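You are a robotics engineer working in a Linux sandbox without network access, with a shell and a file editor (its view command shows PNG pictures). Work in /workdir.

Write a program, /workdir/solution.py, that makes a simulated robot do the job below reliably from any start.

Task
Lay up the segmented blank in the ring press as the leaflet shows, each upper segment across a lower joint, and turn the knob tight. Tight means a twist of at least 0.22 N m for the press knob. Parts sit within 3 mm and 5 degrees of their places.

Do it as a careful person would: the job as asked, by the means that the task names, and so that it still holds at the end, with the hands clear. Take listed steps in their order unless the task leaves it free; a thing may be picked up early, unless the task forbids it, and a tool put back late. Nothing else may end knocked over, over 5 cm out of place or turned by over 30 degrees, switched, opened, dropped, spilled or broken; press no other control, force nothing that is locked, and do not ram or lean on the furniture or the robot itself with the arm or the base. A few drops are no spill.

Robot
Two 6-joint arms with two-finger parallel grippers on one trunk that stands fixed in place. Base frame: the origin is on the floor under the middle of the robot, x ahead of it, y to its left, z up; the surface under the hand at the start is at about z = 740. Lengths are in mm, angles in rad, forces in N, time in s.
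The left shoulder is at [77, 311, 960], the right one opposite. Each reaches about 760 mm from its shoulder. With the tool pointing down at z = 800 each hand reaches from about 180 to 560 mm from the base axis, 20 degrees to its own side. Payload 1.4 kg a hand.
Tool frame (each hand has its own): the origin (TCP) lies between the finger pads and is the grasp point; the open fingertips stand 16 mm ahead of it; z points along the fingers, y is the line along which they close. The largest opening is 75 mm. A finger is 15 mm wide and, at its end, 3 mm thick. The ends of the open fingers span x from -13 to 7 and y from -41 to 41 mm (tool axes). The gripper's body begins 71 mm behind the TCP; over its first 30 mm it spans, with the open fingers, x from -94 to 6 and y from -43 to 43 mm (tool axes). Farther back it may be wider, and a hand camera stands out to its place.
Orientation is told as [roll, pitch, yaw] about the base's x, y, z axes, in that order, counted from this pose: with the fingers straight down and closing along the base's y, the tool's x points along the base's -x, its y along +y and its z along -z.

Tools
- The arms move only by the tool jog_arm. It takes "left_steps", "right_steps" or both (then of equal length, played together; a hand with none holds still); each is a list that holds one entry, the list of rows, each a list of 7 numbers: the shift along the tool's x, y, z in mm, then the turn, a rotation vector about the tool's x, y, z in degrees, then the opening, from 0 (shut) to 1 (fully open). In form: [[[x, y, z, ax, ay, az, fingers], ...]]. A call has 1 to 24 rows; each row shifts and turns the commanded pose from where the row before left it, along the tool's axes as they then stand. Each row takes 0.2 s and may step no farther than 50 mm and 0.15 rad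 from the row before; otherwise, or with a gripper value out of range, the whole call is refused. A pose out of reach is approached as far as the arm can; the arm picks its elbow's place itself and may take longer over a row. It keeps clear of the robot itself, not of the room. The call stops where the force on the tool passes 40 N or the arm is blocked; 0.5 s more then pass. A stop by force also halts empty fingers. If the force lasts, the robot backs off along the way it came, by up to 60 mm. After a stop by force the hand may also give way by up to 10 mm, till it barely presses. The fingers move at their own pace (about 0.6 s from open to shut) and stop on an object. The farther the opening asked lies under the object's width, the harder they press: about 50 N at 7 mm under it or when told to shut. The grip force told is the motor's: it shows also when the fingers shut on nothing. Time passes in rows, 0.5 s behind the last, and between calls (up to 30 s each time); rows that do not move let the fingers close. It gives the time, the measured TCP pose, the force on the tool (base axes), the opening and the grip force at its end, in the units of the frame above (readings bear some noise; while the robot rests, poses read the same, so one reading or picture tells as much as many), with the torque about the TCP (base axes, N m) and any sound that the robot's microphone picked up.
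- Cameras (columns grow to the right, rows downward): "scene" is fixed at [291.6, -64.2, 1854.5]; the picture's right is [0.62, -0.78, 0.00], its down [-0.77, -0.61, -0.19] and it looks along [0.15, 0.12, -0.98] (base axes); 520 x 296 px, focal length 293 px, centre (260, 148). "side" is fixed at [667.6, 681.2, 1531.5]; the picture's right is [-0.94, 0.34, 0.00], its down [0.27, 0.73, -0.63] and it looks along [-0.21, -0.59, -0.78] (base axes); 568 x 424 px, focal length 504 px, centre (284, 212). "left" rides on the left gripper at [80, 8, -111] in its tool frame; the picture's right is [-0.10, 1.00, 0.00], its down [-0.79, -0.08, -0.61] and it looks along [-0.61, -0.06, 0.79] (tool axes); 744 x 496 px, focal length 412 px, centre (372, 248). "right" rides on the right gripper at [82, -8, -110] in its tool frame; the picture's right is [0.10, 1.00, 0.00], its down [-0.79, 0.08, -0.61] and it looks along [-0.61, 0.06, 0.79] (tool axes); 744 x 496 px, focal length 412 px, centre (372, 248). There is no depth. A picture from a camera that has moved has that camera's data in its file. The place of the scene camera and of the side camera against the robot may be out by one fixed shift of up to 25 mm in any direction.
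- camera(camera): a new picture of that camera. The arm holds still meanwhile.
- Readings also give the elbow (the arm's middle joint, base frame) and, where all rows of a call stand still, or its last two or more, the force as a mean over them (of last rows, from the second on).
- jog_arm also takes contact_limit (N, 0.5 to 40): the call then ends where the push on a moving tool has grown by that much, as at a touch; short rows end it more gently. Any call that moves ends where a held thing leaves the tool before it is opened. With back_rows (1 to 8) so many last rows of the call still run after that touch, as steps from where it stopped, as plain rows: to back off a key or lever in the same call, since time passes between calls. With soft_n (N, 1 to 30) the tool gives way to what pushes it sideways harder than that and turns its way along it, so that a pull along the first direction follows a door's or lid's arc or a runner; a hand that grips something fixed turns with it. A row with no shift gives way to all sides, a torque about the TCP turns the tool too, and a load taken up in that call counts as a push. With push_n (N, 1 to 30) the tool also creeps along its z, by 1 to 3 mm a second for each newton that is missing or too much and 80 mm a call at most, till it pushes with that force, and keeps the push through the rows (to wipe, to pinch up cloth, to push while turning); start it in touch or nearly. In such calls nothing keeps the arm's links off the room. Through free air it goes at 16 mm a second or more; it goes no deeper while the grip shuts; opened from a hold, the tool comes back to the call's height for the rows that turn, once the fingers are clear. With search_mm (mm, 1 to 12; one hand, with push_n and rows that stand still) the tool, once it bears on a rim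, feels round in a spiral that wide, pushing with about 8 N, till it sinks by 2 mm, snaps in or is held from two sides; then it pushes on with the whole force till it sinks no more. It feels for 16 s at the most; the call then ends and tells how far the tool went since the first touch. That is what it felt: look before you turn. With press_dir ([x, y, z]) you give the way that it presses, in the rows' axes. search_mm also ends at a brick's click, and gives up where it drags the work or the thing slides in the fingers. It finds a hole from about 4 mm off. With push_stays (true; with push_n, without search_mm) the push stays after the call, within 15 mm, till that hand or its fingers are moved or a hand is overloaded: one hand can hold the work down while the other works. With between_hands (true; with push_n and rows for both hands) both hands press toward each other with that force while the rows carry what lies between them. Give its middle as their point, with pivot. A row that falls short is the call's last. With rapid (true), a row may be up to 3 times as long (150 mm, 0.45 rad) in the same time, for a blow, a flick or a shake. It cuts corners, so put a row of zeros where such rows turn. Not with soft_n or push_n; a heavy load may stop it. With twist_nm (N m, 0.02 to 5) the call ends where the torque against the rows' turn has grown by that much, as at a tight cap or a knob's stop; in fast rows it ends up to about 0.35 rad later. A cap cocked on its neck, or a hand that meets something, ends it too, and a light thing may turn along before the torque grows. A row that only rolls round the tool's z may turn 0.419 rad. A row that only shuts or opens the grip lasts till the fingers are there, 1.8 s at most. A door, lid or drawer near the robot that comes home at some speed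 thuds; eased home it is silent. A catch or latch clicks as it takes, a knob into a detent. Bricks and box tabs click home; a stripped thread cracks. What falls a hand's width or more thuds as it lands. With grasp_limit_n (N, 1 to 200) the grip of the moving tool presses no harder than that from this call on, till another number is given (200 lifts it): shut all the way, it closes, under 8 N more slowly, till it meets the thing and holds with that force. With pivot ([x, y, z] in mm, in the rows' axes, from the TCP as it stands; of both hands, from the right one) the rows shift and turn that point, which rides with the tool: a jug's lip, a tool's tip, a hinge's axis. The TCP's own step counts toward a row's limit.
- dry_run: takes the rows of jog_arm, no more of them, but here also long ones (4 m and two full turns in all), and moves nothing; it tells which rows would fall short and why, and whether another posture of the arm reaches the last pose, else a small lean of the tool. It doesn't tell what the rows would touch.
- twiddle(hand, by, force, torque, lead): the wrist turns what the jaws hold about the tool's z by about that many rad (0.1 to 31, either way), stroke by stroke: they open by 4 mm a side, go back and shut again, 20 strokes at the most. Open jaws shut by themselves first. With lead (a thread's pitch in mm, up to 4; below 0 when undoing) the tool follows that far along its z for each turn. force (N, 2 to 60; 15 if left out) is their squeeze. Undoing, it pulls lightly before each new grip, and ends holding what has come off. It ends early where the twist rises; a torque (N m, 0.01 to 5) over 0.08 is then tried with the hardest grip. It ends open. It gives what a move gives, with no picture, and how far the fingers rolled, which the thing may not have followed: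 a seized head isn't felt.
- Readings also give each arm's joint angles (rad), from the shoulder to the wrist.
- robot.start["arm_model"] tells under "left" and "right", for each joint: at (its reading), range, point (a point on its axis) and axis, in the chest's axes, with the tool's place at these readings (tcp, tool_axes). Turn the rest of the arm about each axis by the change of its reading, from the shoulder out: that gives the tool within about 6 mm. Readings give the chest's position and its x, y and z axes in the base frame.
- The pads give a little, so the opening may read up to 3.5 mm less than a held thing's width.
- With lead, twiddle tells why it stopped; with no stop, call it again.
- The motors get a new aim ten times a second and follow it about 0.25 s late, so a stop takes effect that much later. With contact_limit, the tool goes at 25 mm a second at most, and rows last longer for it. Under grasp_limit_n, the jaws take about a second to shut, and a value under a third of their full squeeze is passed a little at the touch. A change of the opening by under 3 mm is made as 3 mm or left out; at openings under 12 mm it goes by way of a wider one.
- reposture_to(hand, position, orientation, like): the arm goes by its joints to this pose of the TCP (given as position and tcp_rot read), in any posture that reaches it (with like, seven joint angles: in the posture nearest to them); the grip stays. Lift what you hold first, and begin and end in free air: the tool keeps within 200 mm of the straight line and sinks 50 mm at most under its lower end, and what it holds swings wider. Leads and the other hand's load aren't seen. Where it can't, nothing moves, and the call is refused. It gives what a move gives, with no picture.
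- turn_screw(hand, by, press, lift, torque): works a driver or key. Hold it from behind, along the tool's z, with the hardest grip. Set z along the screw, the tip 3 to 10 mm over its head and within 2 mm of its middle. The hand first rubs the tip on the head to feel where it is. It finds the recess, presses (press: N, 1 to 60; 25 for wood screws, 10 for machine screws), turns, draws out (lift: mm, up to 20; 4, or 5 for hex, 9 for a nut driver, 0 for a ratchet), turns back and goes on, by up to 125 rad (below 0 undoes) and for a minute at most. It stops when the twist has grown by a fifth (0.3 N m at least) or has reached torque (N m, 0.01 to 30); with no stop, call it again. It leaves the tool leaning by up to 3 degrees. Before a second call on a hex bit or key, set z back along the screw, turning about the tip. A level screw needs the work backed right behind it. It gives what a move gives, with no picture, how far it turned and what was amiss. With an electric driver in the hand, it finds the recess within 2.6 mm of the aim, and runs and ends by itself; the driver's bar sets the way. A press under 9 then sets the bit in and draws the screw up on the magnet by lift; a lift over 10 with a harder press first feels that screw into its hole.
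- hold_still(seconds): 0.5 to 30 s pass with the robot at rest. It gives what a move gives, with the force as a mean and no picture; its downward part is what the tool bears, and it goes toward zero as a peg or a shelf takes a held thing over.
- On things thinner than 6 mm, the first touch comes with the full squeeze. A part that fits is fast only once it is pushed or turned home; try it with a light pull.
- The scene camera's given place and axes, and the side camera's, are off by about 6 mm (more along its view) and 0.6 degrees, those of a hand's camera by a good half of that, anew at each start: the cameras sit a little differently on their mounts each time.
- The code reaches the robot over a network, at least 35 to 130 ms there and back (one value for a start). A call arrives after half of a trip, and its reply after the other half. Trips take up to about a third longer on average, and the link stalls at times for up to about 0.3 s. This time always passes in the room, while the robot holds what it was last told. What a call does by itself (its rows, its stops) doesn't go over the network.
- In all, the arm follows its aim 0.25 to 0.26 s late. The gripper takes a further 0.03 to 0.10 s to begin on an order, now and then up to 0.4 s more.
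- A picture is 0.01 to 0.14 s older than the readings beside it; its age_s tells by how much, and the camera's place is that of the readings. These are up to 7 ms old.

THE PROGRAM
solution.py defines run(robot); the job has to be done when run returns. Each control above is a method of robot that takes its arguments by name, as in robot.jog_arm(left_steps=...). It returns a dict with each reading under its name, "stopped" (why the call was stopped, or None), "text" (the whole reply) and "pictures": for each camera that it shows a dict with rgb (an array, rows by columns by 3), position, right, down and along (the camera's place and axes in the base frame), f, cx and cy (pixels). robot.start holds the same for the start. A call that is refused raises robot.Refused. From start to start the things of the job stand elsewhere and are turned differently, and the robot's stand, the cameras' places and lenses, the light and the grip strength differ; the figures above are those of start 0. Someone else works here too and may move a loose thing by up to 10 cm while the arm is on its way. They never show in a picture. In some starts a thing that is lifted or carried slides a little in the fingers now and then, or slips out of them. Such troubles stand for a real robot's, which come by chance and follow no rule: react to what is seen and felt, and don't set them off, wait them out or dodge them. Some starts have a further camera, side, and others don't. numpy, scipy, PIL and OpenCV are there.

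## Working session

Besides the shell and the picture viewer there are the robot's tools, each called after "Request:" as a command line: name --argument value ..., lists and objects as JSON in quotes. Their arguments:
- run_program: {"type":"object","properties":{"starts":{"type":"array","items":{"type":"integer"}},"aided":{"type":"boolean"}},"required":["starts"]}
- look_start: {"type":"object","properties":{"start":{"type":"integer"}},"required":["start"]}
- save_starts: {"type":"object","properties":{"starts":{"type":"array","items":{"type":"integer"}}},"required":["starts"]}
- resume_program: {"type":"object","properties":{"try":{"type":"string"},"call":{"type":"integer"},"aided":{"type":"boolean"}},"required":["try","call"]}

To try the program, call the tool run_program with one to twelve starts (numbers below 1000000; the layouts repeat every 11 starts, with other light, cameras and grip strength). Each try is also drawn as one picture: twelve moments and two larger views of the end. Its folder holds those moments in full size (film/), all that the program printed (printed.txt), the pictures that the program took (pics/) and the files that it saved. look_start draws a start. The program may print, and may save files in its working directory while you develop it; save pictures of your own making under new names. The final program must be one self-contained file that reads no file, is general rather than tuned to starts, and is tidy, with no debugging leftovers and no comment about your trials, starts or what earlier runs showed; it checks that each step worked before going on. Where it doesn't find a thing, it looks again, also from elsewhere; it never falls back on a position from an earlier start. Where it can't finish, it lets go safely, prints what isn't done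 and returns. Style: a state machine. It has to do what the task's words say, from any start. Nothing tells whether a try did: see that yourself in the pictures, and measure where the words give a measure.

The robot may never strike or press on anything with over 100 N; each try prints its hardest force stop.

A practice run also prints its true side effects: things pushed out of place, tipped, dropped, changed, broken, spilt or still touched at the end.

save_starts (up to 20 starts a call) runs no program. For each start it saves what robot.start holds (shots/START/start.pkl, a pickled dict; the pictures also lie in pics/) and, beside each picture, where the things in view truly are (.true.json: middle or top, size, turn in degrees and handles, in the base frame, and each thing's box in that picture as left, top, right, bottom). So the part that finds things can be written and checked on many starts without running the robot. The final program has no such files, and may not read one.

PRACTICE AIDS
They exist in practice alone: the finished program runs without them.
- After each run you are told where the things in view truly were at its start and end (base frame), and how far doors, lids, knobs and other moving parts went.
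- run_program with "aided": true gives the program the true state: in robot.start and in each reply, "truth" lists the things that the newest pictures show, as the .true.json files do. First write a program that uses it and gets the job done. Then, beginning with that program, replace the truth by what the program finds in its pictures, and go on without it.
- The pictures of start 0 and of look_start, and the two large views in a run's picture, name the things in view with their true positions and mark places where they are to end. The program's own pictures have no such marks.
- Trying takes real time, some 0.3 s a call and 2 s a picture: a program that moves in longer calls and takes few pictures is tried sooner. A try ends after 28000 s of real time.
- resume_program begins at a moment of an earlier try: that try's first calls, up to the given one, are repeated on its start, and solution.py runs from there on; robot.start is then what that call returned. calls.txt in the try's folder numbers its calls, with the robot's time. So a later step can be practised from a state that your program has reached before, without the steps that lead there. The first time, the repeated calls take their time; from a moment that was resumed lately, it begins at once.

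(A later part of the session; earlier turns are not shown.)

```bash
cd /workdir && ls && wc -l src/*.py && cat build.sh
```

```text
build.sh
pics
runs
shots
solution.py
src
src_015
src_016
src_017
src_018
src_020
start0
tmp
   227 src/arm.py
   258 src/choose.py
    69 src/colour.py
    63 src/devarm.py
    34 src/grasp.py
   239 src/job.py
   160 src/kin.py
   123 src/plan.py
   368 src/scene.py
    97 src/shapes.py
   622 src/skills.py
   291 src/vis.py
  2551 total
#!/bin/sh
cd /workdir; cat src/kin.py src/vis.py src/shapes.py src/arm.py src/colour.py src/grasp.py src/scene.py src/plan.py src/choose.py src/skills.py src/job.py "$@" > solution.py
```

```bash
cd /workdir && cat src/arm.py src/job.py
```

```text
# --------------------------------------------------------------------------- arms

class Trouble(Exception):
    """A step did not go as planned; the job looks again and goes on."""


class Stopped(Trouble):
    """The robot ended a move early."""


def camera_pose(picture):
    R = np.c_[picture["right"], picture["down"], picture["along"]]
    return pose(rot(rotvec(R)), picture["position"])


class Arm:
    """One arm with its hand. Poses are true ones: the readings put right by the calibrated errors."""
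    MOUNTS = {"left": ((-28.45, -31.38, 91.77), (80.5, 7.9, -110.2)),
              "right": ((-30.59, -27.73, 81.12), (80.5, -7.9, -110.2))}
    OPEN = 75.0
    # What the readings miss: six joint offsets and the wrist's sag (degrees), and the shift of the arm's base (mm).
    USUAL_ERRORS = np.array([0, 0, 0, 0, 0, -1.0, 0.9, 0, 0, 0])
    ERROR_SPREAD = np.array([0.5, 1.4, 1.2, 2.0, 1.3, 2.2, 0.4, 6.0, 1.6, 1.0])
    # Per joint: the lead that overcomes friction in a steady move, and the threshold, gain
    # and scatter of its answer to a pulse of one row.
    LEAD = np.array([0.33, 1.35, 0.8, 0.7, 0.55, 0.55]) * DEG
    THRESHOLD = np.array([[0.88, 2.55, 1.4, 1.05, 1.1, 0.87], [0.85, 2.12, 0.95, 0.95, 1.1, 0.87]]) * DEG
    GAIN = np.array([0.62, 0.62, 0.7, 0.52, 0.48, 0.52])
    SCATTER = np.array([0.1, 0.2, 0.24, 0.17, 0.09, 0.09]) * DEG
    SUBSETS = np.array(list(itertools.product((0.0, 1.0), repeat=6)))[1:]

    def __init__(self, robot, name):
        self.robot, self.name = robot, name
        self.side = 1 if name == "left" else -1
        self.told, self.kin = Kinematics(self.side), Kinematics(self.side)
        turn, place = self.MOUNTS[name]
        self.nominal_mount = self.mount = pose(rot(np.array(turn) * DEG), place)
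        self.set_errors(self.USUAL_ERRORS)
        self.held, self.in_hand = None, None
        self.lead = np.array([self.LEAD, self.LEAD])
        self.threshold = self.THRESHOLD.copy()
        self.read(robot.start)
        self.command, self.opening = self.reading, self.OPEN
        self.told_mount = inv(self.reading) @ camera_pose(robot.start["pictures"][name])

    def set_errors(self, errors):
        self.errors = errors
        self.kin.base = self.told.base + errors[7:]

    def bend(self, q):
        """How far the true joints are ahead of their readings."""
        return (self.errors[:6] + np.sin(q[..., 1:4].sum(-1))[..., None] * self.errors[6] * np.eye(6)[3]) * DEG

    def ease(self, q):
        return np.minimum(self.kin.ease(q), self.kin.ease(q - self.bend(q)))

    @property
    def q(self):
        return self.joints + self.bend(self.joints)

    @property
    def T(self):
        return self.kin.forward(self.q)

    def read(self, reply):
        roll, pitch, yaw = reply[self.name + "_tcp_rot"]
        R = about(2, yaw) @ about(1, pitch) @ about(0, roll) @ TOOL_DOWN
        self.width = reply[self.name + "_grip_width"]
        self.moment = np.array(reply[self.name + "_moment"])
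        self.angles = list(reply[self.name + "_joint angles"])
        self.locate(pose(R, reply[self.name + "_position"]), self.told.from_reading(self.angles))

    def locate(self, reading, q):
        """Finds the joints, near q, that go with a reading of the tool's pose."""
        weights = np.repeat([0.009, 1.5], 3)
        A = np.r_[self.told.jacobian(q) * weights[:, None], np.eye(6)]
        b = np.r_[self.twist(self.told.forward(q), reading) * weights, np.zeros(6)]
        self.reading, self.joints = reading, q + np.linalg.lstsq(A, b, rcond=None)[0]

    def picture(self):
        picture = self.robot.camera(camera=self.name)["pictures"][self.name]
        self.locate(camera_pose(picture) @ inv(self.told_mount), self.joints)
        return picture

    @staticmethod
    def twist(T, goal):
        return np.r_[goal[:3, 3] - T[:3, 3], rotvec(goal[:3, :3] @ T[:3, :3].T)]

    def play(self, aims, opening=None, **options):
        """Sends the joint aims, one a row, and raises Stopped if the robot stops early."""
        if opening is not None:
            self.opening = float(np.clip(opening, 0.0, self.OPEN))
        stretch = 3.0 if options.get("rapid") else 1.0
        aims, rows = np.array(aims), []
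        aims = aims - self.bend(aims - self.bend(aims))
        for goal in self.told.forward(np.clip(aims, self.told.LOW, self.told.HIGH)):
            whole = difference(self.command, goal)
            parts = int(max(norm(whole[:3]) / 49.0, norm(whole[3:]) / 0.148) / stretch) + 1
            for left in range(parts, 0, -1):
                step = difference(self.command, goal) / left
                rows.append([*step[:3].tolist(), *(step[3:] / DEG).tolist(), self.opening / self.OPEN])
                self.command = nudged(self.command, step)
        for i in range(0, len(rows), 24):
            reply = self.robot.jog_arm(**{self.name + "_steps": [rows[i:i + 24]]}, **options)
            self.read(reply)
            if reply["stopped"]:
                self.command = self.reading
                if "now the measured one" not in reply["stopped"]:
                    self.regain()
                raise Stopped(f"the {self.name} arm stopped: {reply['stopped']}")

    def regain(self):
        """Makes the present pose the commanded one; the robot changes its command at stops and at its limits."""
        reading = self.reading
        angles = Rotation.from_matrix(reading[:3, :3] @ TOOL_DOWN).as_euler("xyz")
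        with contextlib.suppress(self.robot.Refused):
            self.read(self.robot.reposture_to(hand=self.name, position=reading[:3, 3].tolist(),
                                              orientation=angles.tolist(), like=self.angles))
            self.command = reading

    def grip(self, opening):
        """Sets the fingers to the opening (mm) with the arm at rest."""
        self.play([self.q] * 3, opening)

    def paced(self, knots, step):
        """Joints for the rows of a move through the knots that starts and ends gently, step mm a row at most."""
        fine = np.concatenate([np.linspace(a, b, 8, endpoint=False) for a, b in zip(knots, knots[1:])] + [knots[-1:]])
        T = self.kin.forward(fine)
        lengths = np.maximum(norm(np.diff(T[:, :3, 3], axis=0)), 330 * np.abs(np.diff(fine, axis=0)).max(1))
        travelled = np.r_[0, np.cumsum(lengths + 1e-6)]
        n = int(travelled[-1] / step + 2.5)
        pace = np.minimum(np.minimum(np.arange(n) + 1, n - np.arange(n)) * 0.4, 1.0)
        at = np.cumsum(pace) / pace.sum() * travelled[-1]
        return np.stack([np.interp(at, travelled, column) for column in fine.T], 1)

    def follow(self, waypoints, step=40.0, opening=None, corners=False, **options):
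        """Moves through the joint waypoints, slowly if they are corners, leading each joint by its friction."""
        knots = np.array([self.q, *waypoints])
        legs = [leg for leg in zip(knots, knots[1:]) if corners and np.abs(leg[1] - leg[0]).max() > 0.3 * DEG]
        path = np.concatenate([self.paced(np.array(leg), step) for leg in legs or [knots]])
        moves = np.diff(path, axis=0, prepend=[self.q])
        ways = np.sign(moves) * (np.abs(moves) > 0.03 * DEG) * (np.ptp(knots, axis=0) > 0.2 * DEG)
        aims = path + ways * np.where(ways > 0, self.lead[1], self.lead[0])
        self.play([*aims, aims[-1], aims[-1], path[-1]], opening, **options)
        for j in np.flatnonzero(np.abs(moves[-3:].sum(0)) * np.abs(ways[-1]) > 1.0 * DEG):
            way = int(ways[-1, j] > 0)
            learnt = self.lead[way, j] + 0.25 * (path[-1, j] - self.q[j]) * ways[-1, j]
            self.lead[way, j] = np.clip(learnt, 0.3 * self.LEAD[j], 1.8 * self.LEAD[j])

    def trace(self, poses, step=10.0, **options):
        """Moves the tool through the poses."""
        qs = self.kin.inverse(np.array(poses))
        if self.ease(qs).min() < 0.5:
            raise Trouble(f"the {self.name} arm does not reach that far")
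        self.follow(qs, step, **options)

    def line(self, goal, step=10.0):
        """Moves the tool straight to the pose."""
        start = self.T
        whole = difference(start, goal)
        n = int(norm(whole[:3]) / 15) + 1
        self.trace([nudged(start, whole * i / n) for i in range(1, n + 1)], step)

    def weights(self, axes, slack, landing=False):
        """Turns a twist into multiples of the slack (mm, degrees) along and about the axes.

        For a landing, what counts is the twist that is left once the shoulder alone has put the height right.
        """
        shear = np.eye(6)
        if landing:
            arc = self.kin.jacobian(self.q)[:, 1]
            shear[:, 2] = np.where(shear[:, 2], 1.0, -arc / arc[2])
        return np.kron(np.eye(2), axes.T) @ shear / (np.array(slack) * np.repeat([1.0, DEG], 3))[:, None]

    def settle(self, goal, weights, tries=3):
        """Taps the joints towards the goal till the weighted miss is small."""
        for _ in range(tries):
            miss = weights @ self.twist(self.T, goal)
            if np.abs(miss).max() < 1.0:
                return
            self.tap(self.best_steps(miss, weights @ self.kin.jacobian(self.q)))

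    def shoulder_step(self, rise):
        """The step of the shoulder alone that raises the tool by that much."""
        return np.eye(6)[1] * rise / self.kin.jacobian(self.q)[2, 1]

    def above(self, goal, height):
        """The pose from which the shoulder alone lowers the tool to the goal."""
        q = self.kin.inverse(goal) + self.shoulder_step(height)
        if self.ease(q) < 0.5:
            raise Trouble(f"the {self.name} arm does not reach that far")
        return self.kin.forward(q)

    def land(self, level, tries=4):
        """Lowers the tool gently, by the shoulder alone, to the level or onto what is there."""
        for more in range(tries):
            height = self.T[2, 3] - level
            if height < 0.6:
                return
            self.tap(self.shoulder_step(-min(height, 4.5) - 0.8 - 0.5 * more), learn=False)

    def best_steps(self, miss, J):
        """Joint steps that leave the least miss, given that every joint that moves adds scatter."""
        effect = (J * J).sum(0)
        A = J * self.SUBSETS[:, None, :]
        At = np.swapaxes(A, 1, 2)
        steps = np.linalg.solve(At @ A + np.diag(0.02 * effect), (At @ miss)[..., None])[..., 0]
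        scatter = self.SUBSETS * self.SCATTER ** 2 + 0.02 * steps ** 2
        left = miss - steps @ J.T
        return steps[(norm(left) ** 2 + scatter @ effect + 10.0 * (np.abs(left).max(1) > 0.8)).argmin()]

    def tap(self, steps, learn=True):
        """Moves joints by small steps: a pulse for the finest ones, a held lead for the others."""
        before, ways, joints = self.q, np.sign(steps), np.arange(6)
        up = (steps > 0).astype(int)
        held = np.abs(steps) > 0.8 * DEG
        pulse = ways * (self.threshold[up, joints] + np.abs(steps) / self.GAIN)
        lead = np.where(held, steps + ways * self.lead[up, joints], 0.0)
        aims = [lead] * (3 * held.any()) + [np.where(held, lead, pulse), steps]
        self.play(before + np.array(aims), rapid=True)
        gone = (self.q - before) * ways
        for j in np.flatnonzero((ways != 0) & ~held & learn):
            short = (abs(steps[j]) - gone[j]) / self.GAIN[j]
            learnt = self.threshold[up[j], j] + 0.45 * short
            self.threshold[up[j], j] = np.clip(learnt, 0.4 * self.THRESHOLD[0, j], 1.8 * self.THRESHOLD[0, j])


# --------------------------------------------------------------------------- the job

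class Job:
    """The state machine: each state does its part and returns the next state, or None at the end."""
    MOST_STATES, MOST_FAILURES, MOST_SEARCHES = 500, 12, 27

    def __init__(self, worker):
        self.worker, self.scene = worker, worker.scene
        self.planner = Planner(self.scene)
        self.transfer, self.press_goal = None, None
        self.inspected, self.tight, self.undone = set(), False, "the work took too many steps"
        self.calibrations = self.searches = self.troubles_in_a_row = 0
        self.spot = np.array([570, 0, MAT_Z])

    def run(self, state):
        for _ in range(self.MOST_STATES):
            if state is None:
                break
            try:
                LOG("state", state.__name__)
                state = state()
                self.troubles_in_a_row = 0
            except Trouble as trouble:
                LOG("TROUBLE", trouble)
                self.troubles_in_a_row += 1
                state = self.recover if self.troubles_in_a_row < 6 else self.give_up(trouble)
            if STOP(self): break  # dev
        self.finish()

    def give_up(self, why):
        self.undone = why

    def calibrate(self):
        self.calibrations += 1
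        if self.worker.calibrate() or self.calibrations > 3:
            return self.survey if self.scene.press is not None else self.give_up("the press was not found")
        return self.calibrate

    def survey(self):
        self.worker.survey()
        LOG("FOUND", len(self.scene.things), [k.name for k in self.scene.missing()])
        return self.choose

    def search(self):
        """Looks on the press, or where the table has been seen least."""
        self.searches += 1
        if self.searches % 3 == 0:
            self.worker.look_over_press(self.scene.arms[self.searches % 2])
        else:
            self.worker.look_over(self.scene.least_seen(self.spot), vary=1.0)
        LOG("SEARCH", [k.name for k in self.scene.missing()])
        return self.choose

    def choose(self):
        """Decides what has to be done next."""
        save(self.worker, self)  # dev
        scene, planner = self.scene, self.planner
        self.transfer, seats = None, scene.next_seats()
        if not seats:
            return self.tighten
        for thing in [scene.press, *scene.things]:
            if thing.failures > self.MOST_FAILURES:
                return self.give_up(f"the {thing.kind.name} could not be handled")
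        kind = seats[0].kind
        things = [t for t in scene.loose if t.kind is kind]
        if not scene.missing():
            self.searches = 0
        elif self.searches < (self.MOST_SEARCHES // 3 if things else self.MOST_SEARCHES):
            return self.search
        if not things:
            return self.give_up(f"no further {kind.name} was found")
        if scene.strays:
            stray = max(scene.strays, key=lambda t: t.p[2] - 5 * t.failures)
            return self.bring([stray], scene.seats_for(stray, seats))
        if kind in (MAPLE, PADAUK, TOP_PLATE) and kind not in self.inspected and not any(t.kind is kind for t in scene.laid):
            return self.inspect
        if self.press_goal is None and planner.press_ease(scene.press.T[None])[0] < 15 - 2 * scene.press.failures:
            self.press_goal = planner.working_pose()
        if self.press_goal is not None:
            blockers = planner.blockers(self.press_goal)
            return self.shift_aside(blockers[0]) if blockers else self.draw_press
        for thing in scene.loose:
            if thing.failures < self.MOST_FAILURES / 2 and (not thing.upright or planner.handiness(thing) < 0.3):
                return self.shift_aside(thing)
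        return self.bring(things, seats)

    def bring(self, things, seats):
        """Has one of the things laid in one of the seats, or else put where it can be taken from."""
        ready = [t for t in things if seats and t.kind is seats[0].kind and t.upright]
        self.transfer = self.planner.direct(ready, seats) if ready else None
        if self.transfer is not None:
            return self.pick
        return self.shift_aside(min(things, key=lambda t: norm(t.p - self.scene.press.p) + 100 * t.failures))

    def staging(self, thing, begun=None):
        scene = self.scene
        seats = next(step for step in [scene.next_seats(), *map(scene.open_seats, LEAFLET)] if step and step[0].kind is thing.kind)
        return self.planner.staging(thing, seats, scene.press.T if self.press_goal is None else self.press_goal, begun)

    def shift_aside(self, thing):
        """Has the thing put on a free spot, or raked if it cannot be grasped."""
        thing.failures += 0.5
        self.transfer = self.staging(thing)
        if self.transfer is not None:
            return self.pick
        self.transfer, self.spot = Transfer(thing), thing.p
        if thing in self.scene.strays and self.scene.press.failures < self.MOST_FAILURES / 3:
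            self.scene.press.failures += 1
            raise Trouble(f"the {thing.kind.name} on the press cannot be grasped")
        return self.rake

    def pick(self):
        transfer = self.transfer
        self.spot = transfer.thing.p
        LOG("pick", transfer.thing.kind.name[:3], transfer.thing.p.round(), transfer.arm.name, transfer.grasp, transfer.seat and SEATS.index(transfer.seat))
        self.worker.pick(transfer.arm, transfer.thing, transfer.grasp)
        if transfer.seat is None:
            return self.put_down
        return {TOP_PLATE: self.lay_plate, STAR_KNOB: self.start_knob}.get(transfer.thing.kind, self.lay_segment)

    def put_down(self):
        transfer = self.transfer
        self.spot, goal = transfer.T[:3, 3], transfer.T @ transfer.grasps.T[transfer.grasp]
        if transfer.T[2, 2] > 0.8:
            self.worker.put_down(transfer.arm, goal, transfer.T @ transfer.in_stance)
        else:
            self.worker.tip_over(transfer.arm, goal, transfer.T[:3, 2])
            self.worker.look_over(self.spot, 40)
            LOG("TIPPED", *[(t.p - self.spot, round(tilt_of(t.T) / DEG)) for t in self.scene.loose if norm(t.p - self.spot) < 60])
        LOG("STAGED", transfer.thing.kind.name[:3], transfer.thing.p.round())
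        return self.choose

    def lay_segment(self):
        self.inspected.clear()
        self.spot = self.scene.press.p
        self.worker.lay_segment(self.transfer.arm, self.transfer.seat)
        return self.choose

    def inspect(self):
        if self.worker.inspect(max(t.seat.layer for t in self.scene.laid)):
            self.inspected.add(self.scene.next_seats()[0].kind)
        return self.choose

    def lay_plate(self):
        arm, seat = self.transfer.arm, self.transfer.seat
        self.spot = self.scene.press.p
        self.worker.lay_plate(arm, seat, self.planner.best_turn(arm, seat))
        return self.choose

    def start_knob(self):
        arm, seat = self.transfer.arm, self.transfer.seat
        start, length, _ = self.planner.swing(arm, inv(arm.in_hand), seat.travel + 22)
        if not length:
            raise Trouble("the knob is held in a way that does not reach the rod")
        self.spot = self.scene.press.p
        self.worker.start_knob(arm, seat, start, length)
        return self.choose

    def tighten(self):
        knob = self.scene.the(STAR_KNOB)
        self.transfer, self.spot = Transfer(knob), self.scene.press.p
        arm, G, start, length = self.planner.knob_stroke()
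        if not length or knob.failures > self.MOST_FAILURES:
            return self.give_up("the knob could not be turned")
        self.tight = self.worker.tighten(arm, G, start, length)
        LOG("TIGHT", self.tight)
        PROBE(self, arm, G, start)  # dev
        return None if self.tight else self.give_up("the knob does not get tight")

    def rake(self):
        thing = self.transfer.thing
        plan = self.planner.rake(thing)
        if plan is None:
            raise Trouble(f"the {thing.kind.name} is out of reach")
        before = thing.p  # dev
        LOG("RAKE", thing.kind.name[:3], thing.p.round(), round(tilt_of(thing.T) / DEG), plan[0].name, plan[2][:2].round(), round(tilt_of(plan[1]) / DEG))
        self.worker.rake(thing, *plan)
        self.worker.look_over(thing.p, 30, vary=0.5)
        LOG("  NOW", *[(t.p - before, round(tilt_of(t.T) / DEG)) for t in self.scene.loose if t.kind is thing.kind and norm(t.p - thing.p) < 80])
        return self.choose

    def draw_press(self):
        self.transfer, self.press_goal = self.planner.rod_grasp(self.press_goal), None
        self.spot = self.scene.press.p
        self.scene.press.failures += 1
        if self.transfer is None:
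            raise Trouble("the press is out of reach")
        self.worker.draw_press(self.transfer.arm, self.transfer.grasp, self.transfer.T)
        return self.choose

    def recover(self):
        """After any trouble: frees the hands and looks again at the press and at the place of the trouble."""
        scene, worker, transfer = self.scene, self.worker, self.transfer
        if scene.press is None:
            return self.calibrate
        if transfer is not None:
            transfer.thing.failures += 1
        for arm in scene.arms:
            if arm.held is not None and arm.width < 12:
                LOG("LOST", arm.held.kind.name)
                scene.forget([arm.held])
                self.spot, arm.held = arm.T[:3, 3] * (1, 1, 0) + MAT_Z * UP, None
                scene.unseen[:] = 1.0
            worker.clear(arm)
        if transfer is not None and transfer.arm is not None and transfer.arm.held is not None:
            if self.staging(transfer.thing, transfer) is None:
                return self.give_up(f"there is no room to put the {transfer.thing.kind.name} down")
            return self.put_back
        return self.look_again

    def put_back(self):
        self.put_down()
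        return self.look_again

    def look_again(self):
        scene = self.scene
        self.transfer, self.searches = None, 0
        self.inspected.clear()
        scene.forget(scene.strays)
        if norm((self.spot - scene.press.p)[:2]) > 90:
            self.worker.look_over(self.spot, 35, vary=1.0)
        self.worker.look_over_press(scene.arms[self.worker.random.integers(2)])
        return self.choose

    def finish(self):
        """Takes the hands away, empty, and tells what is not done."""
        for arm in self.scene.arms:
            try:
                self.worker.clear(arm)
                if arm.held is not None:
                    self.worker.set_aside(arm)
                self.worker.park(arm)
            except Trouble as trouble:
                print(f"The {arm.name} hand is not clear: {trouble}.")
        if not self.tight:
            left = [seat.kind.name for step in LEAFLET for seat in self.scene.open_seats(step)]
            print(f"Not done: {self.undone}. Not laid: {', '.join(left) or 'nothing'}. The knob is not known to be tight.")
```

```bash
cd /workdir && sed -n 1,330p src/skills.py
```

```text
# --------------------------------------------------------------------------- moving and looking

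class Mover:
    """Takes the arms around the scene and finds things with their cameras."""
    PRESS_VIEWS = ((330, 0, 15, 0), (300, 35, 35, 20), (240, 0, 60, -30), (300, -35, 35, 30), (360, -15, 45, -35), (250, 15, 45, 0))

    def __init__(self, robot):
        self.scene = Scene(robot)
        self.arms = self.scene.arms
        self.busy = list(self.arms)
        self.random = np.random.default_rng(0)

    def room(self, arm):
        other = self.scene.other(arm)
        return Room(self.scene, arm, [other.held], whole_hand(other.side, other.T, other.width))

    def move(self, arm, q, opening=None):
        """Takes the arm to the joints by a free way."""
        if arm.ease(q) < 0.5:
            raise Trouble(f"the {arm.name} arm does not reach that far")
        if arm not in self.busy:
            self.busy.append(arm)
        load = None if arm.held is None else apply(arm.in_hand, arm.held.shape.dots)
        arm.follow(self.room(arm).way(q, max(arm.width, opening or 0.0), load), opening=opening, corners=True)

    def travel(self, arm, T, opening=None):
        """Takes the tool to the pose, the other arm having made room."""
        self.park(self.scene.other(arm))
        self.move(arm, arm.kin.inverse(T), opening)
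        arm.regain()

    def withdraw(self, arm):
        arm.follow(Room(self.scene, arm).way_out(arm.width), 14)

    def clear(self, arm):
        """Lets go of anything that the hand does not carry, and takes it up out of the work."""
        if arm.held is None and arm.opening == 0 and arm.width > 3:
            arm.grip(arm.width + SPARE)
        if arm in self.busy and arm.T[2, 3] < MAT_Z + ROD_TOP + 30:
            self.withdraw(arm)

    def park(self, arm):
        if arm in self.busy:
            self.move(arm, arm.kin.inverse(tool_pose((290, 470 * arm.side, 950), 35 * arm.side, 10)))
            self.busy.remove(arm)

    def nearest_arm(self, spot):
        free = [arm for arm in self.arms if arm.held is None]
        return min(free, key=lambda arm: norm(spot - arm.kin.base))

    def look_at(self, arm, spot, distance, turn=0.0, steepest=15, spin=0.0, opening=0.0, alone=True):
        """A view of the spot, or None if the arm cannot get one."""
        if alone:
            self.park(self.scene.other(arm))
        q = self.room(arm).viewpoint(spot, distance, turn, steepest, spin, opening)
        if q is None:
            return None
        self.move(arm, q)
        if arm.opening != opening:
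            arm.grip(opening)
        return self.scene.look(arm)

    def calibrate(self):
        """Finds the press, and the errors of both arms from how they see it; tells whether all views agree."""
        scene, sightings = self.scene, []

        def sight(arm, view):
            fit = scene.sight_press(view) if view is not None else Fit(None)
            if fit.quality > 0.7:
                sightings.append((arm, arm.joints, inv(view.T) @ squared_up(fit.T)))
                scene.press = Thing(RING_PRESS, calibrate(self.arms, sightings)[0])
                if scene.first_sighting is None:
                    scene.first_sighting, scene.home = sightings[0], scene.press.T

        first_y = 60 if scene.press is None else scene.press.p[1]
        for distance, y in itertools.product((380, 320), (first_y, 220, -120, -260, 340)):
            spot = np.array([570, y, MAT_Z])
            if not sightings:
                sight(self.nearest_arm(spot), self.look_at(self.nearest_arm(spot), spot, distance))
        if not sightings:
            return False
        first = sightings[0][0]
        for arm, views in ((first, self.PRESS_VIEWS[:-1]), (scene.other(first), self.PRESS_VIEWS), (first, self.PRESS_VIEWS[-1:])):
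            for view in views:
                sight(arm, self.look_at(arm, scene.press.p + 20 * UP, *view))
        misses = calibrate(self.arms, sightings)[1]
        arm, joints, seen = scene.first_sighting
        home = arm.kin.forward(joints + arm.bend(joints)) @ arm.mount @ seen
        scene.given = scene.press.T
        scene.home = scene.given if norm((home - scene.given)[:2, 3]) < 10 else shift((*home[:2, 3], MAT_Z))
        LOG("CAL", len(sightings), misses.max(), scene.press.p, (scene.home - scene.given)[:2, 3])
        return misses.max() < 6 and all(sum(s[0] is arm for s in sightings) >= 3 for arm in self.arms)

    def survey(self):
        scene = self.scene
        for arm in sorted(self.arms, key=lambda arm: arm not in self.busy):
            ys = [y for y in scene.home[1, 3] + np.array([-360, -130, 130, 360]) if self.nearest_arm(np.array([500, y, MAT_Z])) is arm]
            for x, y in [(660, y) for y in ys] + [(370, y) for y in ys[::-1]]:
                view = self.look_at(arm, np.array([x, y, MAT_Z]), 340)
                if view is not None:
                    scene.take_stock(view)

    def look_over(self, spot, forget=0.0, vary=0.0):
        """Takes stock of the things around the spot, afresh of those within forget (mm); vary picks another view."""
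        scene, arm = self.scene, self.nearest_arm(spot)
        turn, steepest, spin = vary * self.random.uniform((-30, -10, -20), (30, 20, 20))
        view = (self.look_at(arm, spot, 265, turn, 25 + int(steepest), spin) or self.look_at(arm, spot, 320)
                or self.look_at(arm, spot, 400))
        if view is not None:
            stale = [t for t in scene.loose if norm((t.p - spot)[:2]) < forget]
            scene.forget(stale)
            scene.take_stock(view, thorough=True)
            for old, new in itertools.product(stale, scene.loose):
                if old.kind is new.kind and norm(old.p - new.p) < 45:
                    new.failures = max(new.failures, old.failures)

    def look_over_press(self, arm):
        """Finds the press from afar, and takes stock of what lies on it and around it."""
        scene, other = self.scene, self.scene.other(arm)
        turn, steepest = self.random.uniform((-25, 20), (25, 45))
        for eye, view in itertools.product((arm, other), ((290, turn, int(steepest)), (330, 0, 25), (400, 25, 35))):
            view = self.look_at(eye, scene.press.p + 25 * UP, *view, opening=Arm.OPEN)
            if view is not None and self.sees_press(view, 12):
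                return scene.take_stock(view, thorough=True)
        raise Trouble("the press is not to be seen")

    def sees_press(self, view, reach=6):
        """Corrects the pose of the press, which is sought farther off if it is not within reach (mm)."""
        scene, press = self.scene, self.scene.press
        fit = search(view, PRESS, [press.T], int(reach * view.scale_at(press.p)), (reach, reach, 3, 1.5, 1.5, 4), scene.bodies(press))
        if fit.quality < 0.6:
            LOG("press?", fit.quality)
            fit = max(fit, scene.sight_press(view), key=lambda fit: fit.quality)
        LOG("press", view, press, fit)
        if fit.quality < 0.55 or tilt_of(fit.T) > 5 * DEG:
            return False
        scene.move_press(squared_up(fit.T, yaw_of(press.T)))
        return True

    def refit(self, view, thing, reach):
        """Corrects the pose of a thing that lies within reach (mm) of where it was."""
        if thing is self.scene.press:
            if not self.sees_press(view, reach):
                raise Trouble("the press is not where it was")
            return
        ray = unit(thing.p - view.eye)
        guesses = [shift(ray * depth) @ turned(thing.T, turn) for turn in (0, -6, 6) for depth in (0, -5, 5)]
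        fit = search(view, thing.shape, guesses, int(reach * view.scale_at(thing.p)), (reach, reach, 4, 6, 6, 10),
                     self.scene.bodies(thing), keep=5)
        LOG("refit", view, thing, fit)
        if fit.quality < 0.5:
            raise Trouble(f"the {thing.kind.name} is not where it was")
        thing.T = fit.T

    def sight_held(self, arm, view, first=False):
        """Finds the held thing in the hand, where it may have slid and turned since it was last seen."""
        thing = arm.held
        thing.T = arm.T @ arm.in_hand
        shape, others, axes = HELD_SEGMENT if thing.shape is SEGMENT else thing.shape, self.scene.bodies(thing), arm.T[:3, :3]

        def sought(swings, depths, reach):
            ray, pixels = unit(thing.p - view.eye), int(reach * view.scale_at(thing.p))
            guesses = [arm.T @ pose(about(1, swing * DEG)) @ arm.in_hand for swing in swings]
            guesses += [shift(ray * depth) @ thing.T for depth in depths]
            fits = [search(view, shape, [guess], pixels, (reach, 1.0, reach, 2, 8, 2), others, axes) for guess in guesses]
            return max(fits, key=lambda fit: fit.quality - 0.02 * ((fit.T - thing.T)[:3, 3] @ axes[:, 1]) ** 2)

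        fit = refine(view, shape, thing.T, (1.5, 0.5, 1.5, 1, 2, 1), others, axes, reaches=(2.2, 1.6, 1.6, 1.6))
        afresh = sought((0, -3, 3), (-2.5, 2.5), 6)
        if afresh.quality > fit.quality + (0.0 if first else 0.1):
            fit = afresh
        if fit.quality < 0.55:
            wider = sought((0, -8, 8, -16, 16, -25, 25), (-6, 6), 12)
            fit = wider if wider.quality > fit.quality + 0.05 else fit
        LOG("held", view, thing, fit)
        if fit.quality < 0.4:
            raise Trouble(f"the {thing.kind.name} is not in the hand as it should be")
        thing.T, arm.in_hand = fit.T, inv(arm.T) @ fit.T


# --------------------------------------------------------------------------- handling loose things

class Handler(Mover):
    """Picks things up, puts them down and slides them over the table."""

    def reach_down(self, arm, thing, G, opening):
        """Brings the open fingers around the thing, to the pose G in the frame of its stance."""
        grasps = thing.grasps
        self.travel(arm, lifted(thing.stance @ G, LIFT), opening)
        for _ in range(3):
            self.refit(self.scene.look(arm), thing, 16)
            if thing.grasps is not grasps:
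                raise Trouble(f"the {thing.kind.name} does not lie as it seemed to")
            if norm((thing.stance @ G - arm.T)[:2, 3]) < 7:
                break
            arm.line(lifted(thing.stance @ G, LIFT - 4))
        goal = thing.stance @ G
        arm.line(lifted(goal, 2.5))
        arm.settle(goal, arm.weights(WORLD, (2.5, 2.5, 1.5, 3, 3, 3)))
        LOG("at grasp", difference(goal, arm.T))

    def pick(self, arm, thing, g):
        """Takes the thing with its grasp number g and lifts it."""
        G, width = thing.grasps.T[g], thing.grasps.width[g]
        self.reach_down(arm, thing, G, width + SPARE)
        arm.grip(0.0)
        LOG("width", arm.width)
        if abs(arm.width + 1.0 - width) > 3.5:
            raise Trouble(f"the fingers missed the {thing.kind.name}")
        arm.held, thing.seat = thing, None
        arm.in_hand = inv(nudged(G, difference(thing.stance @ G, arm.T) * [1, 0, 1, 0, 1, 0])) @ thing.in_stance
        arm.line(lifted(arm.T, LIFT - 2), 14)
        self.sight_held(arm, self.scene.look(arm), first=True)

    def let_go(self, arm, spare=SPARE):
        thing, arm.held = arm.held, None
        thing.T = arm.T @ arm.in_hand
        arm.grip(arm.width + spare)

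    def put_down(self, arm, goal, T):
        """Sets the held thing down on the table, with the tool at the goal and the thing near the pose T."""
        scene, thing = self.scene, arm.held
        self.travel(arm, lifted(goal, LIFT))
        self.sight_held(arm, scene.look(arm))
        arm.line(lifted(goal, -1.0 - min(scene.hover(thing.shape, goal @ arm.in_hand), 2.0)))
        self.let_go(arm)
        thing.T = pose(T[:3, :3], (*thing.p[:2], T[2, 3]))
        self.withdraw(arm)
        self.refit(scene.look(arm), thing, 8)

    def tip_over(self, arm, goal, way):
        """Stands the held segment on an edge, leaning to its flat side, and draws the fingers the given way from under it."""
        scene, thing = self.scene, arm.held
        self.travel(arm, lifted(goal, LIFT))
        self.sight_held(arm, scene.look(arm))
        goal = lifted(goal, -min(scene.hover(thing.shape, goal @ arm.in_hand), 3.0))
        arm.line(lifted(goal, 2), 8)
        arm.land(goal[2, 3] - 0.5, 3)
        LOG("tipping", scene.hover(thing.shape, arm.T @ arm.in_hand), tilt_of(arm.T @ arm.in_hand) / DEG)
        self.let_go(arm, TIPPING_SPARE)
        arm.line(shift(30 * way) @ arm.T, 6)
        self.withdraw(arm)

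    def set_aside(self, arm):
        """Sets the held thing down as it is turned, on the freest spot of the table within reach."""
        scene, thing = self.scene, arm.held
        tools = shift(scene.spots - (arm.T @ arm.in_hand)[:3, 3]) @ arm.T
        tools = shift(-np.outer(scene.hover(thing.shape, tools @ arm.in_hand), UP)) @ tools
        room = Room(scene, arm)
        free = room.reach(tools) * scene.may_lie(scene.spots) * room.gaps(scene.spots + 12 * UP)
        goal = tools[(free + 0.01 * room.reach(tools)).argmax()]
        self.put_down(arm, goal, goal @ arm.in_hand)

    def rake(self, thing, arm, T, stroke):
        """Sets the shut fingers behind the thing at the pose T and draws them along the stroke."""
        before = thing.p
        self.travel(arm, lifted(T, 26), 0.0)
        self.refit(self.scene.look(arm), thing, 16)
        T = shift(thing.p - before) @ T
        arm.line(T, 7)
        arm.settle(T, arm.weights(WORLD, (3, 3, 2, 4, 4, 4)), 2)
        path = [(0.3, 0.0), (0.65, 0.0), (1.0, 0.0), (0.93, 3.0), (0.9, LIFT)]
        arm.trace([shift(share * stroke + height * UP) @ T for share, height in path], 6)
        arm.regain()
        thing.T = shift(stroke - 12 * unit(stroke)) @ thing.T

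    def draw_press(self, arm, g, goal):
        """Slides the press by its rod to the goal."""
        scene, G = self.scene, ROD_GRASPS.T[g]
        self.reach_down(arm, scene.press, G, 30.0)
        arm.grip(0.0)
        LOG("width", arm.width)
        if not 3 < arm.width < 11:
            raise Trouble("the fingers missed the rod")
        hold, aim = inv(scene.press.T) @ arm.T, goal
        for _ in range(5):
            arm.line(aim @ hold, 6)
            guess = arm.T @ inv(hold)
            scene.move_press(pose(about(2, yaw_of(guess)), (*guess[:2, 3], MAT_Z)))
            self.refit(scene.look(arm), scene.press, 14)
            miss = difference(scene.press.T, goal)
            LOG("DRAWN", miss)
            if norm(miss[:2]) < 6 and abs(miss[5]) < 3 * DEG:
                break
            hold = inv(scene.press.T) @ arm.T
            aim = nudged(goal, 0.3 * miss * [1, 1, 0, 0, 0, 1])
        arm.grip(30.0)
        self.refit(scene.look(arm), scene.press, 8)
        self.withdraw(arm)


# --------------------------------------------------------------------------- building up in the press

class Worker(Handler):
    """Lays the parts in the press and turns the knob."""
    TWIST, MOST_STROKES = 0.3, 36

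    def tool_for(self, arm, T):
        """The pose of the tool that puts the held thing at the pose T in the press's frame."""
        return self.scene.press.T @ T @ inv(arm.in_hand)

    def sight_over_press(self, arm, reach=6):
        """Finds the held thing and the press in one picture of the hand's own camera."""
        view = self.scene.look(arm)
        self.sight_held(arm, view)
        self.refit(view, self.scene.press, reach)

    def hold_at(self, arm, T, slack, sight, height=0.0, looks=5):
        """Brings the held thing by sight to a pose in the press's frame, or to a height from which to land there."""
        scene = self.scene
        for left in range(looks, -1, -1):
            sight(arm)
            goal, weights = arm.above(self.tool_for(arm, T), height), arm.weights((scene.press.T @ T)[:3, :3], slack, height > 0)
            misses = weights @ arm.twist(arm.T, goal)
            LOG("hold", difference(scene.press.T @ T, arm.held.T), misses.round(1).tolist())
            if np.abs(misses).max() < 1.15 or not left:
                return
            if (goal - arm.T)[2, 3] > 1.4 * slack[2]:
                arm.line(lifted(goal, 2), 7)
            arm.settle(goal, weights)

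    def touch_down(self, arm, T):
        """Sets the held segment down on the lower ring near the pose T, again if it is off along the ring."""
        for attempt in range(3):
            if attempt:
                arm.line(lifted(arm.T, 7), 5)
            self.hold_at(arm, T, (0.6, 1.5, 2.0, 2.0, 1.5, 1.8), self.sight_over_press, 5.5)
            arm.land(self.tool_for(arm, T)[2, 3])
```

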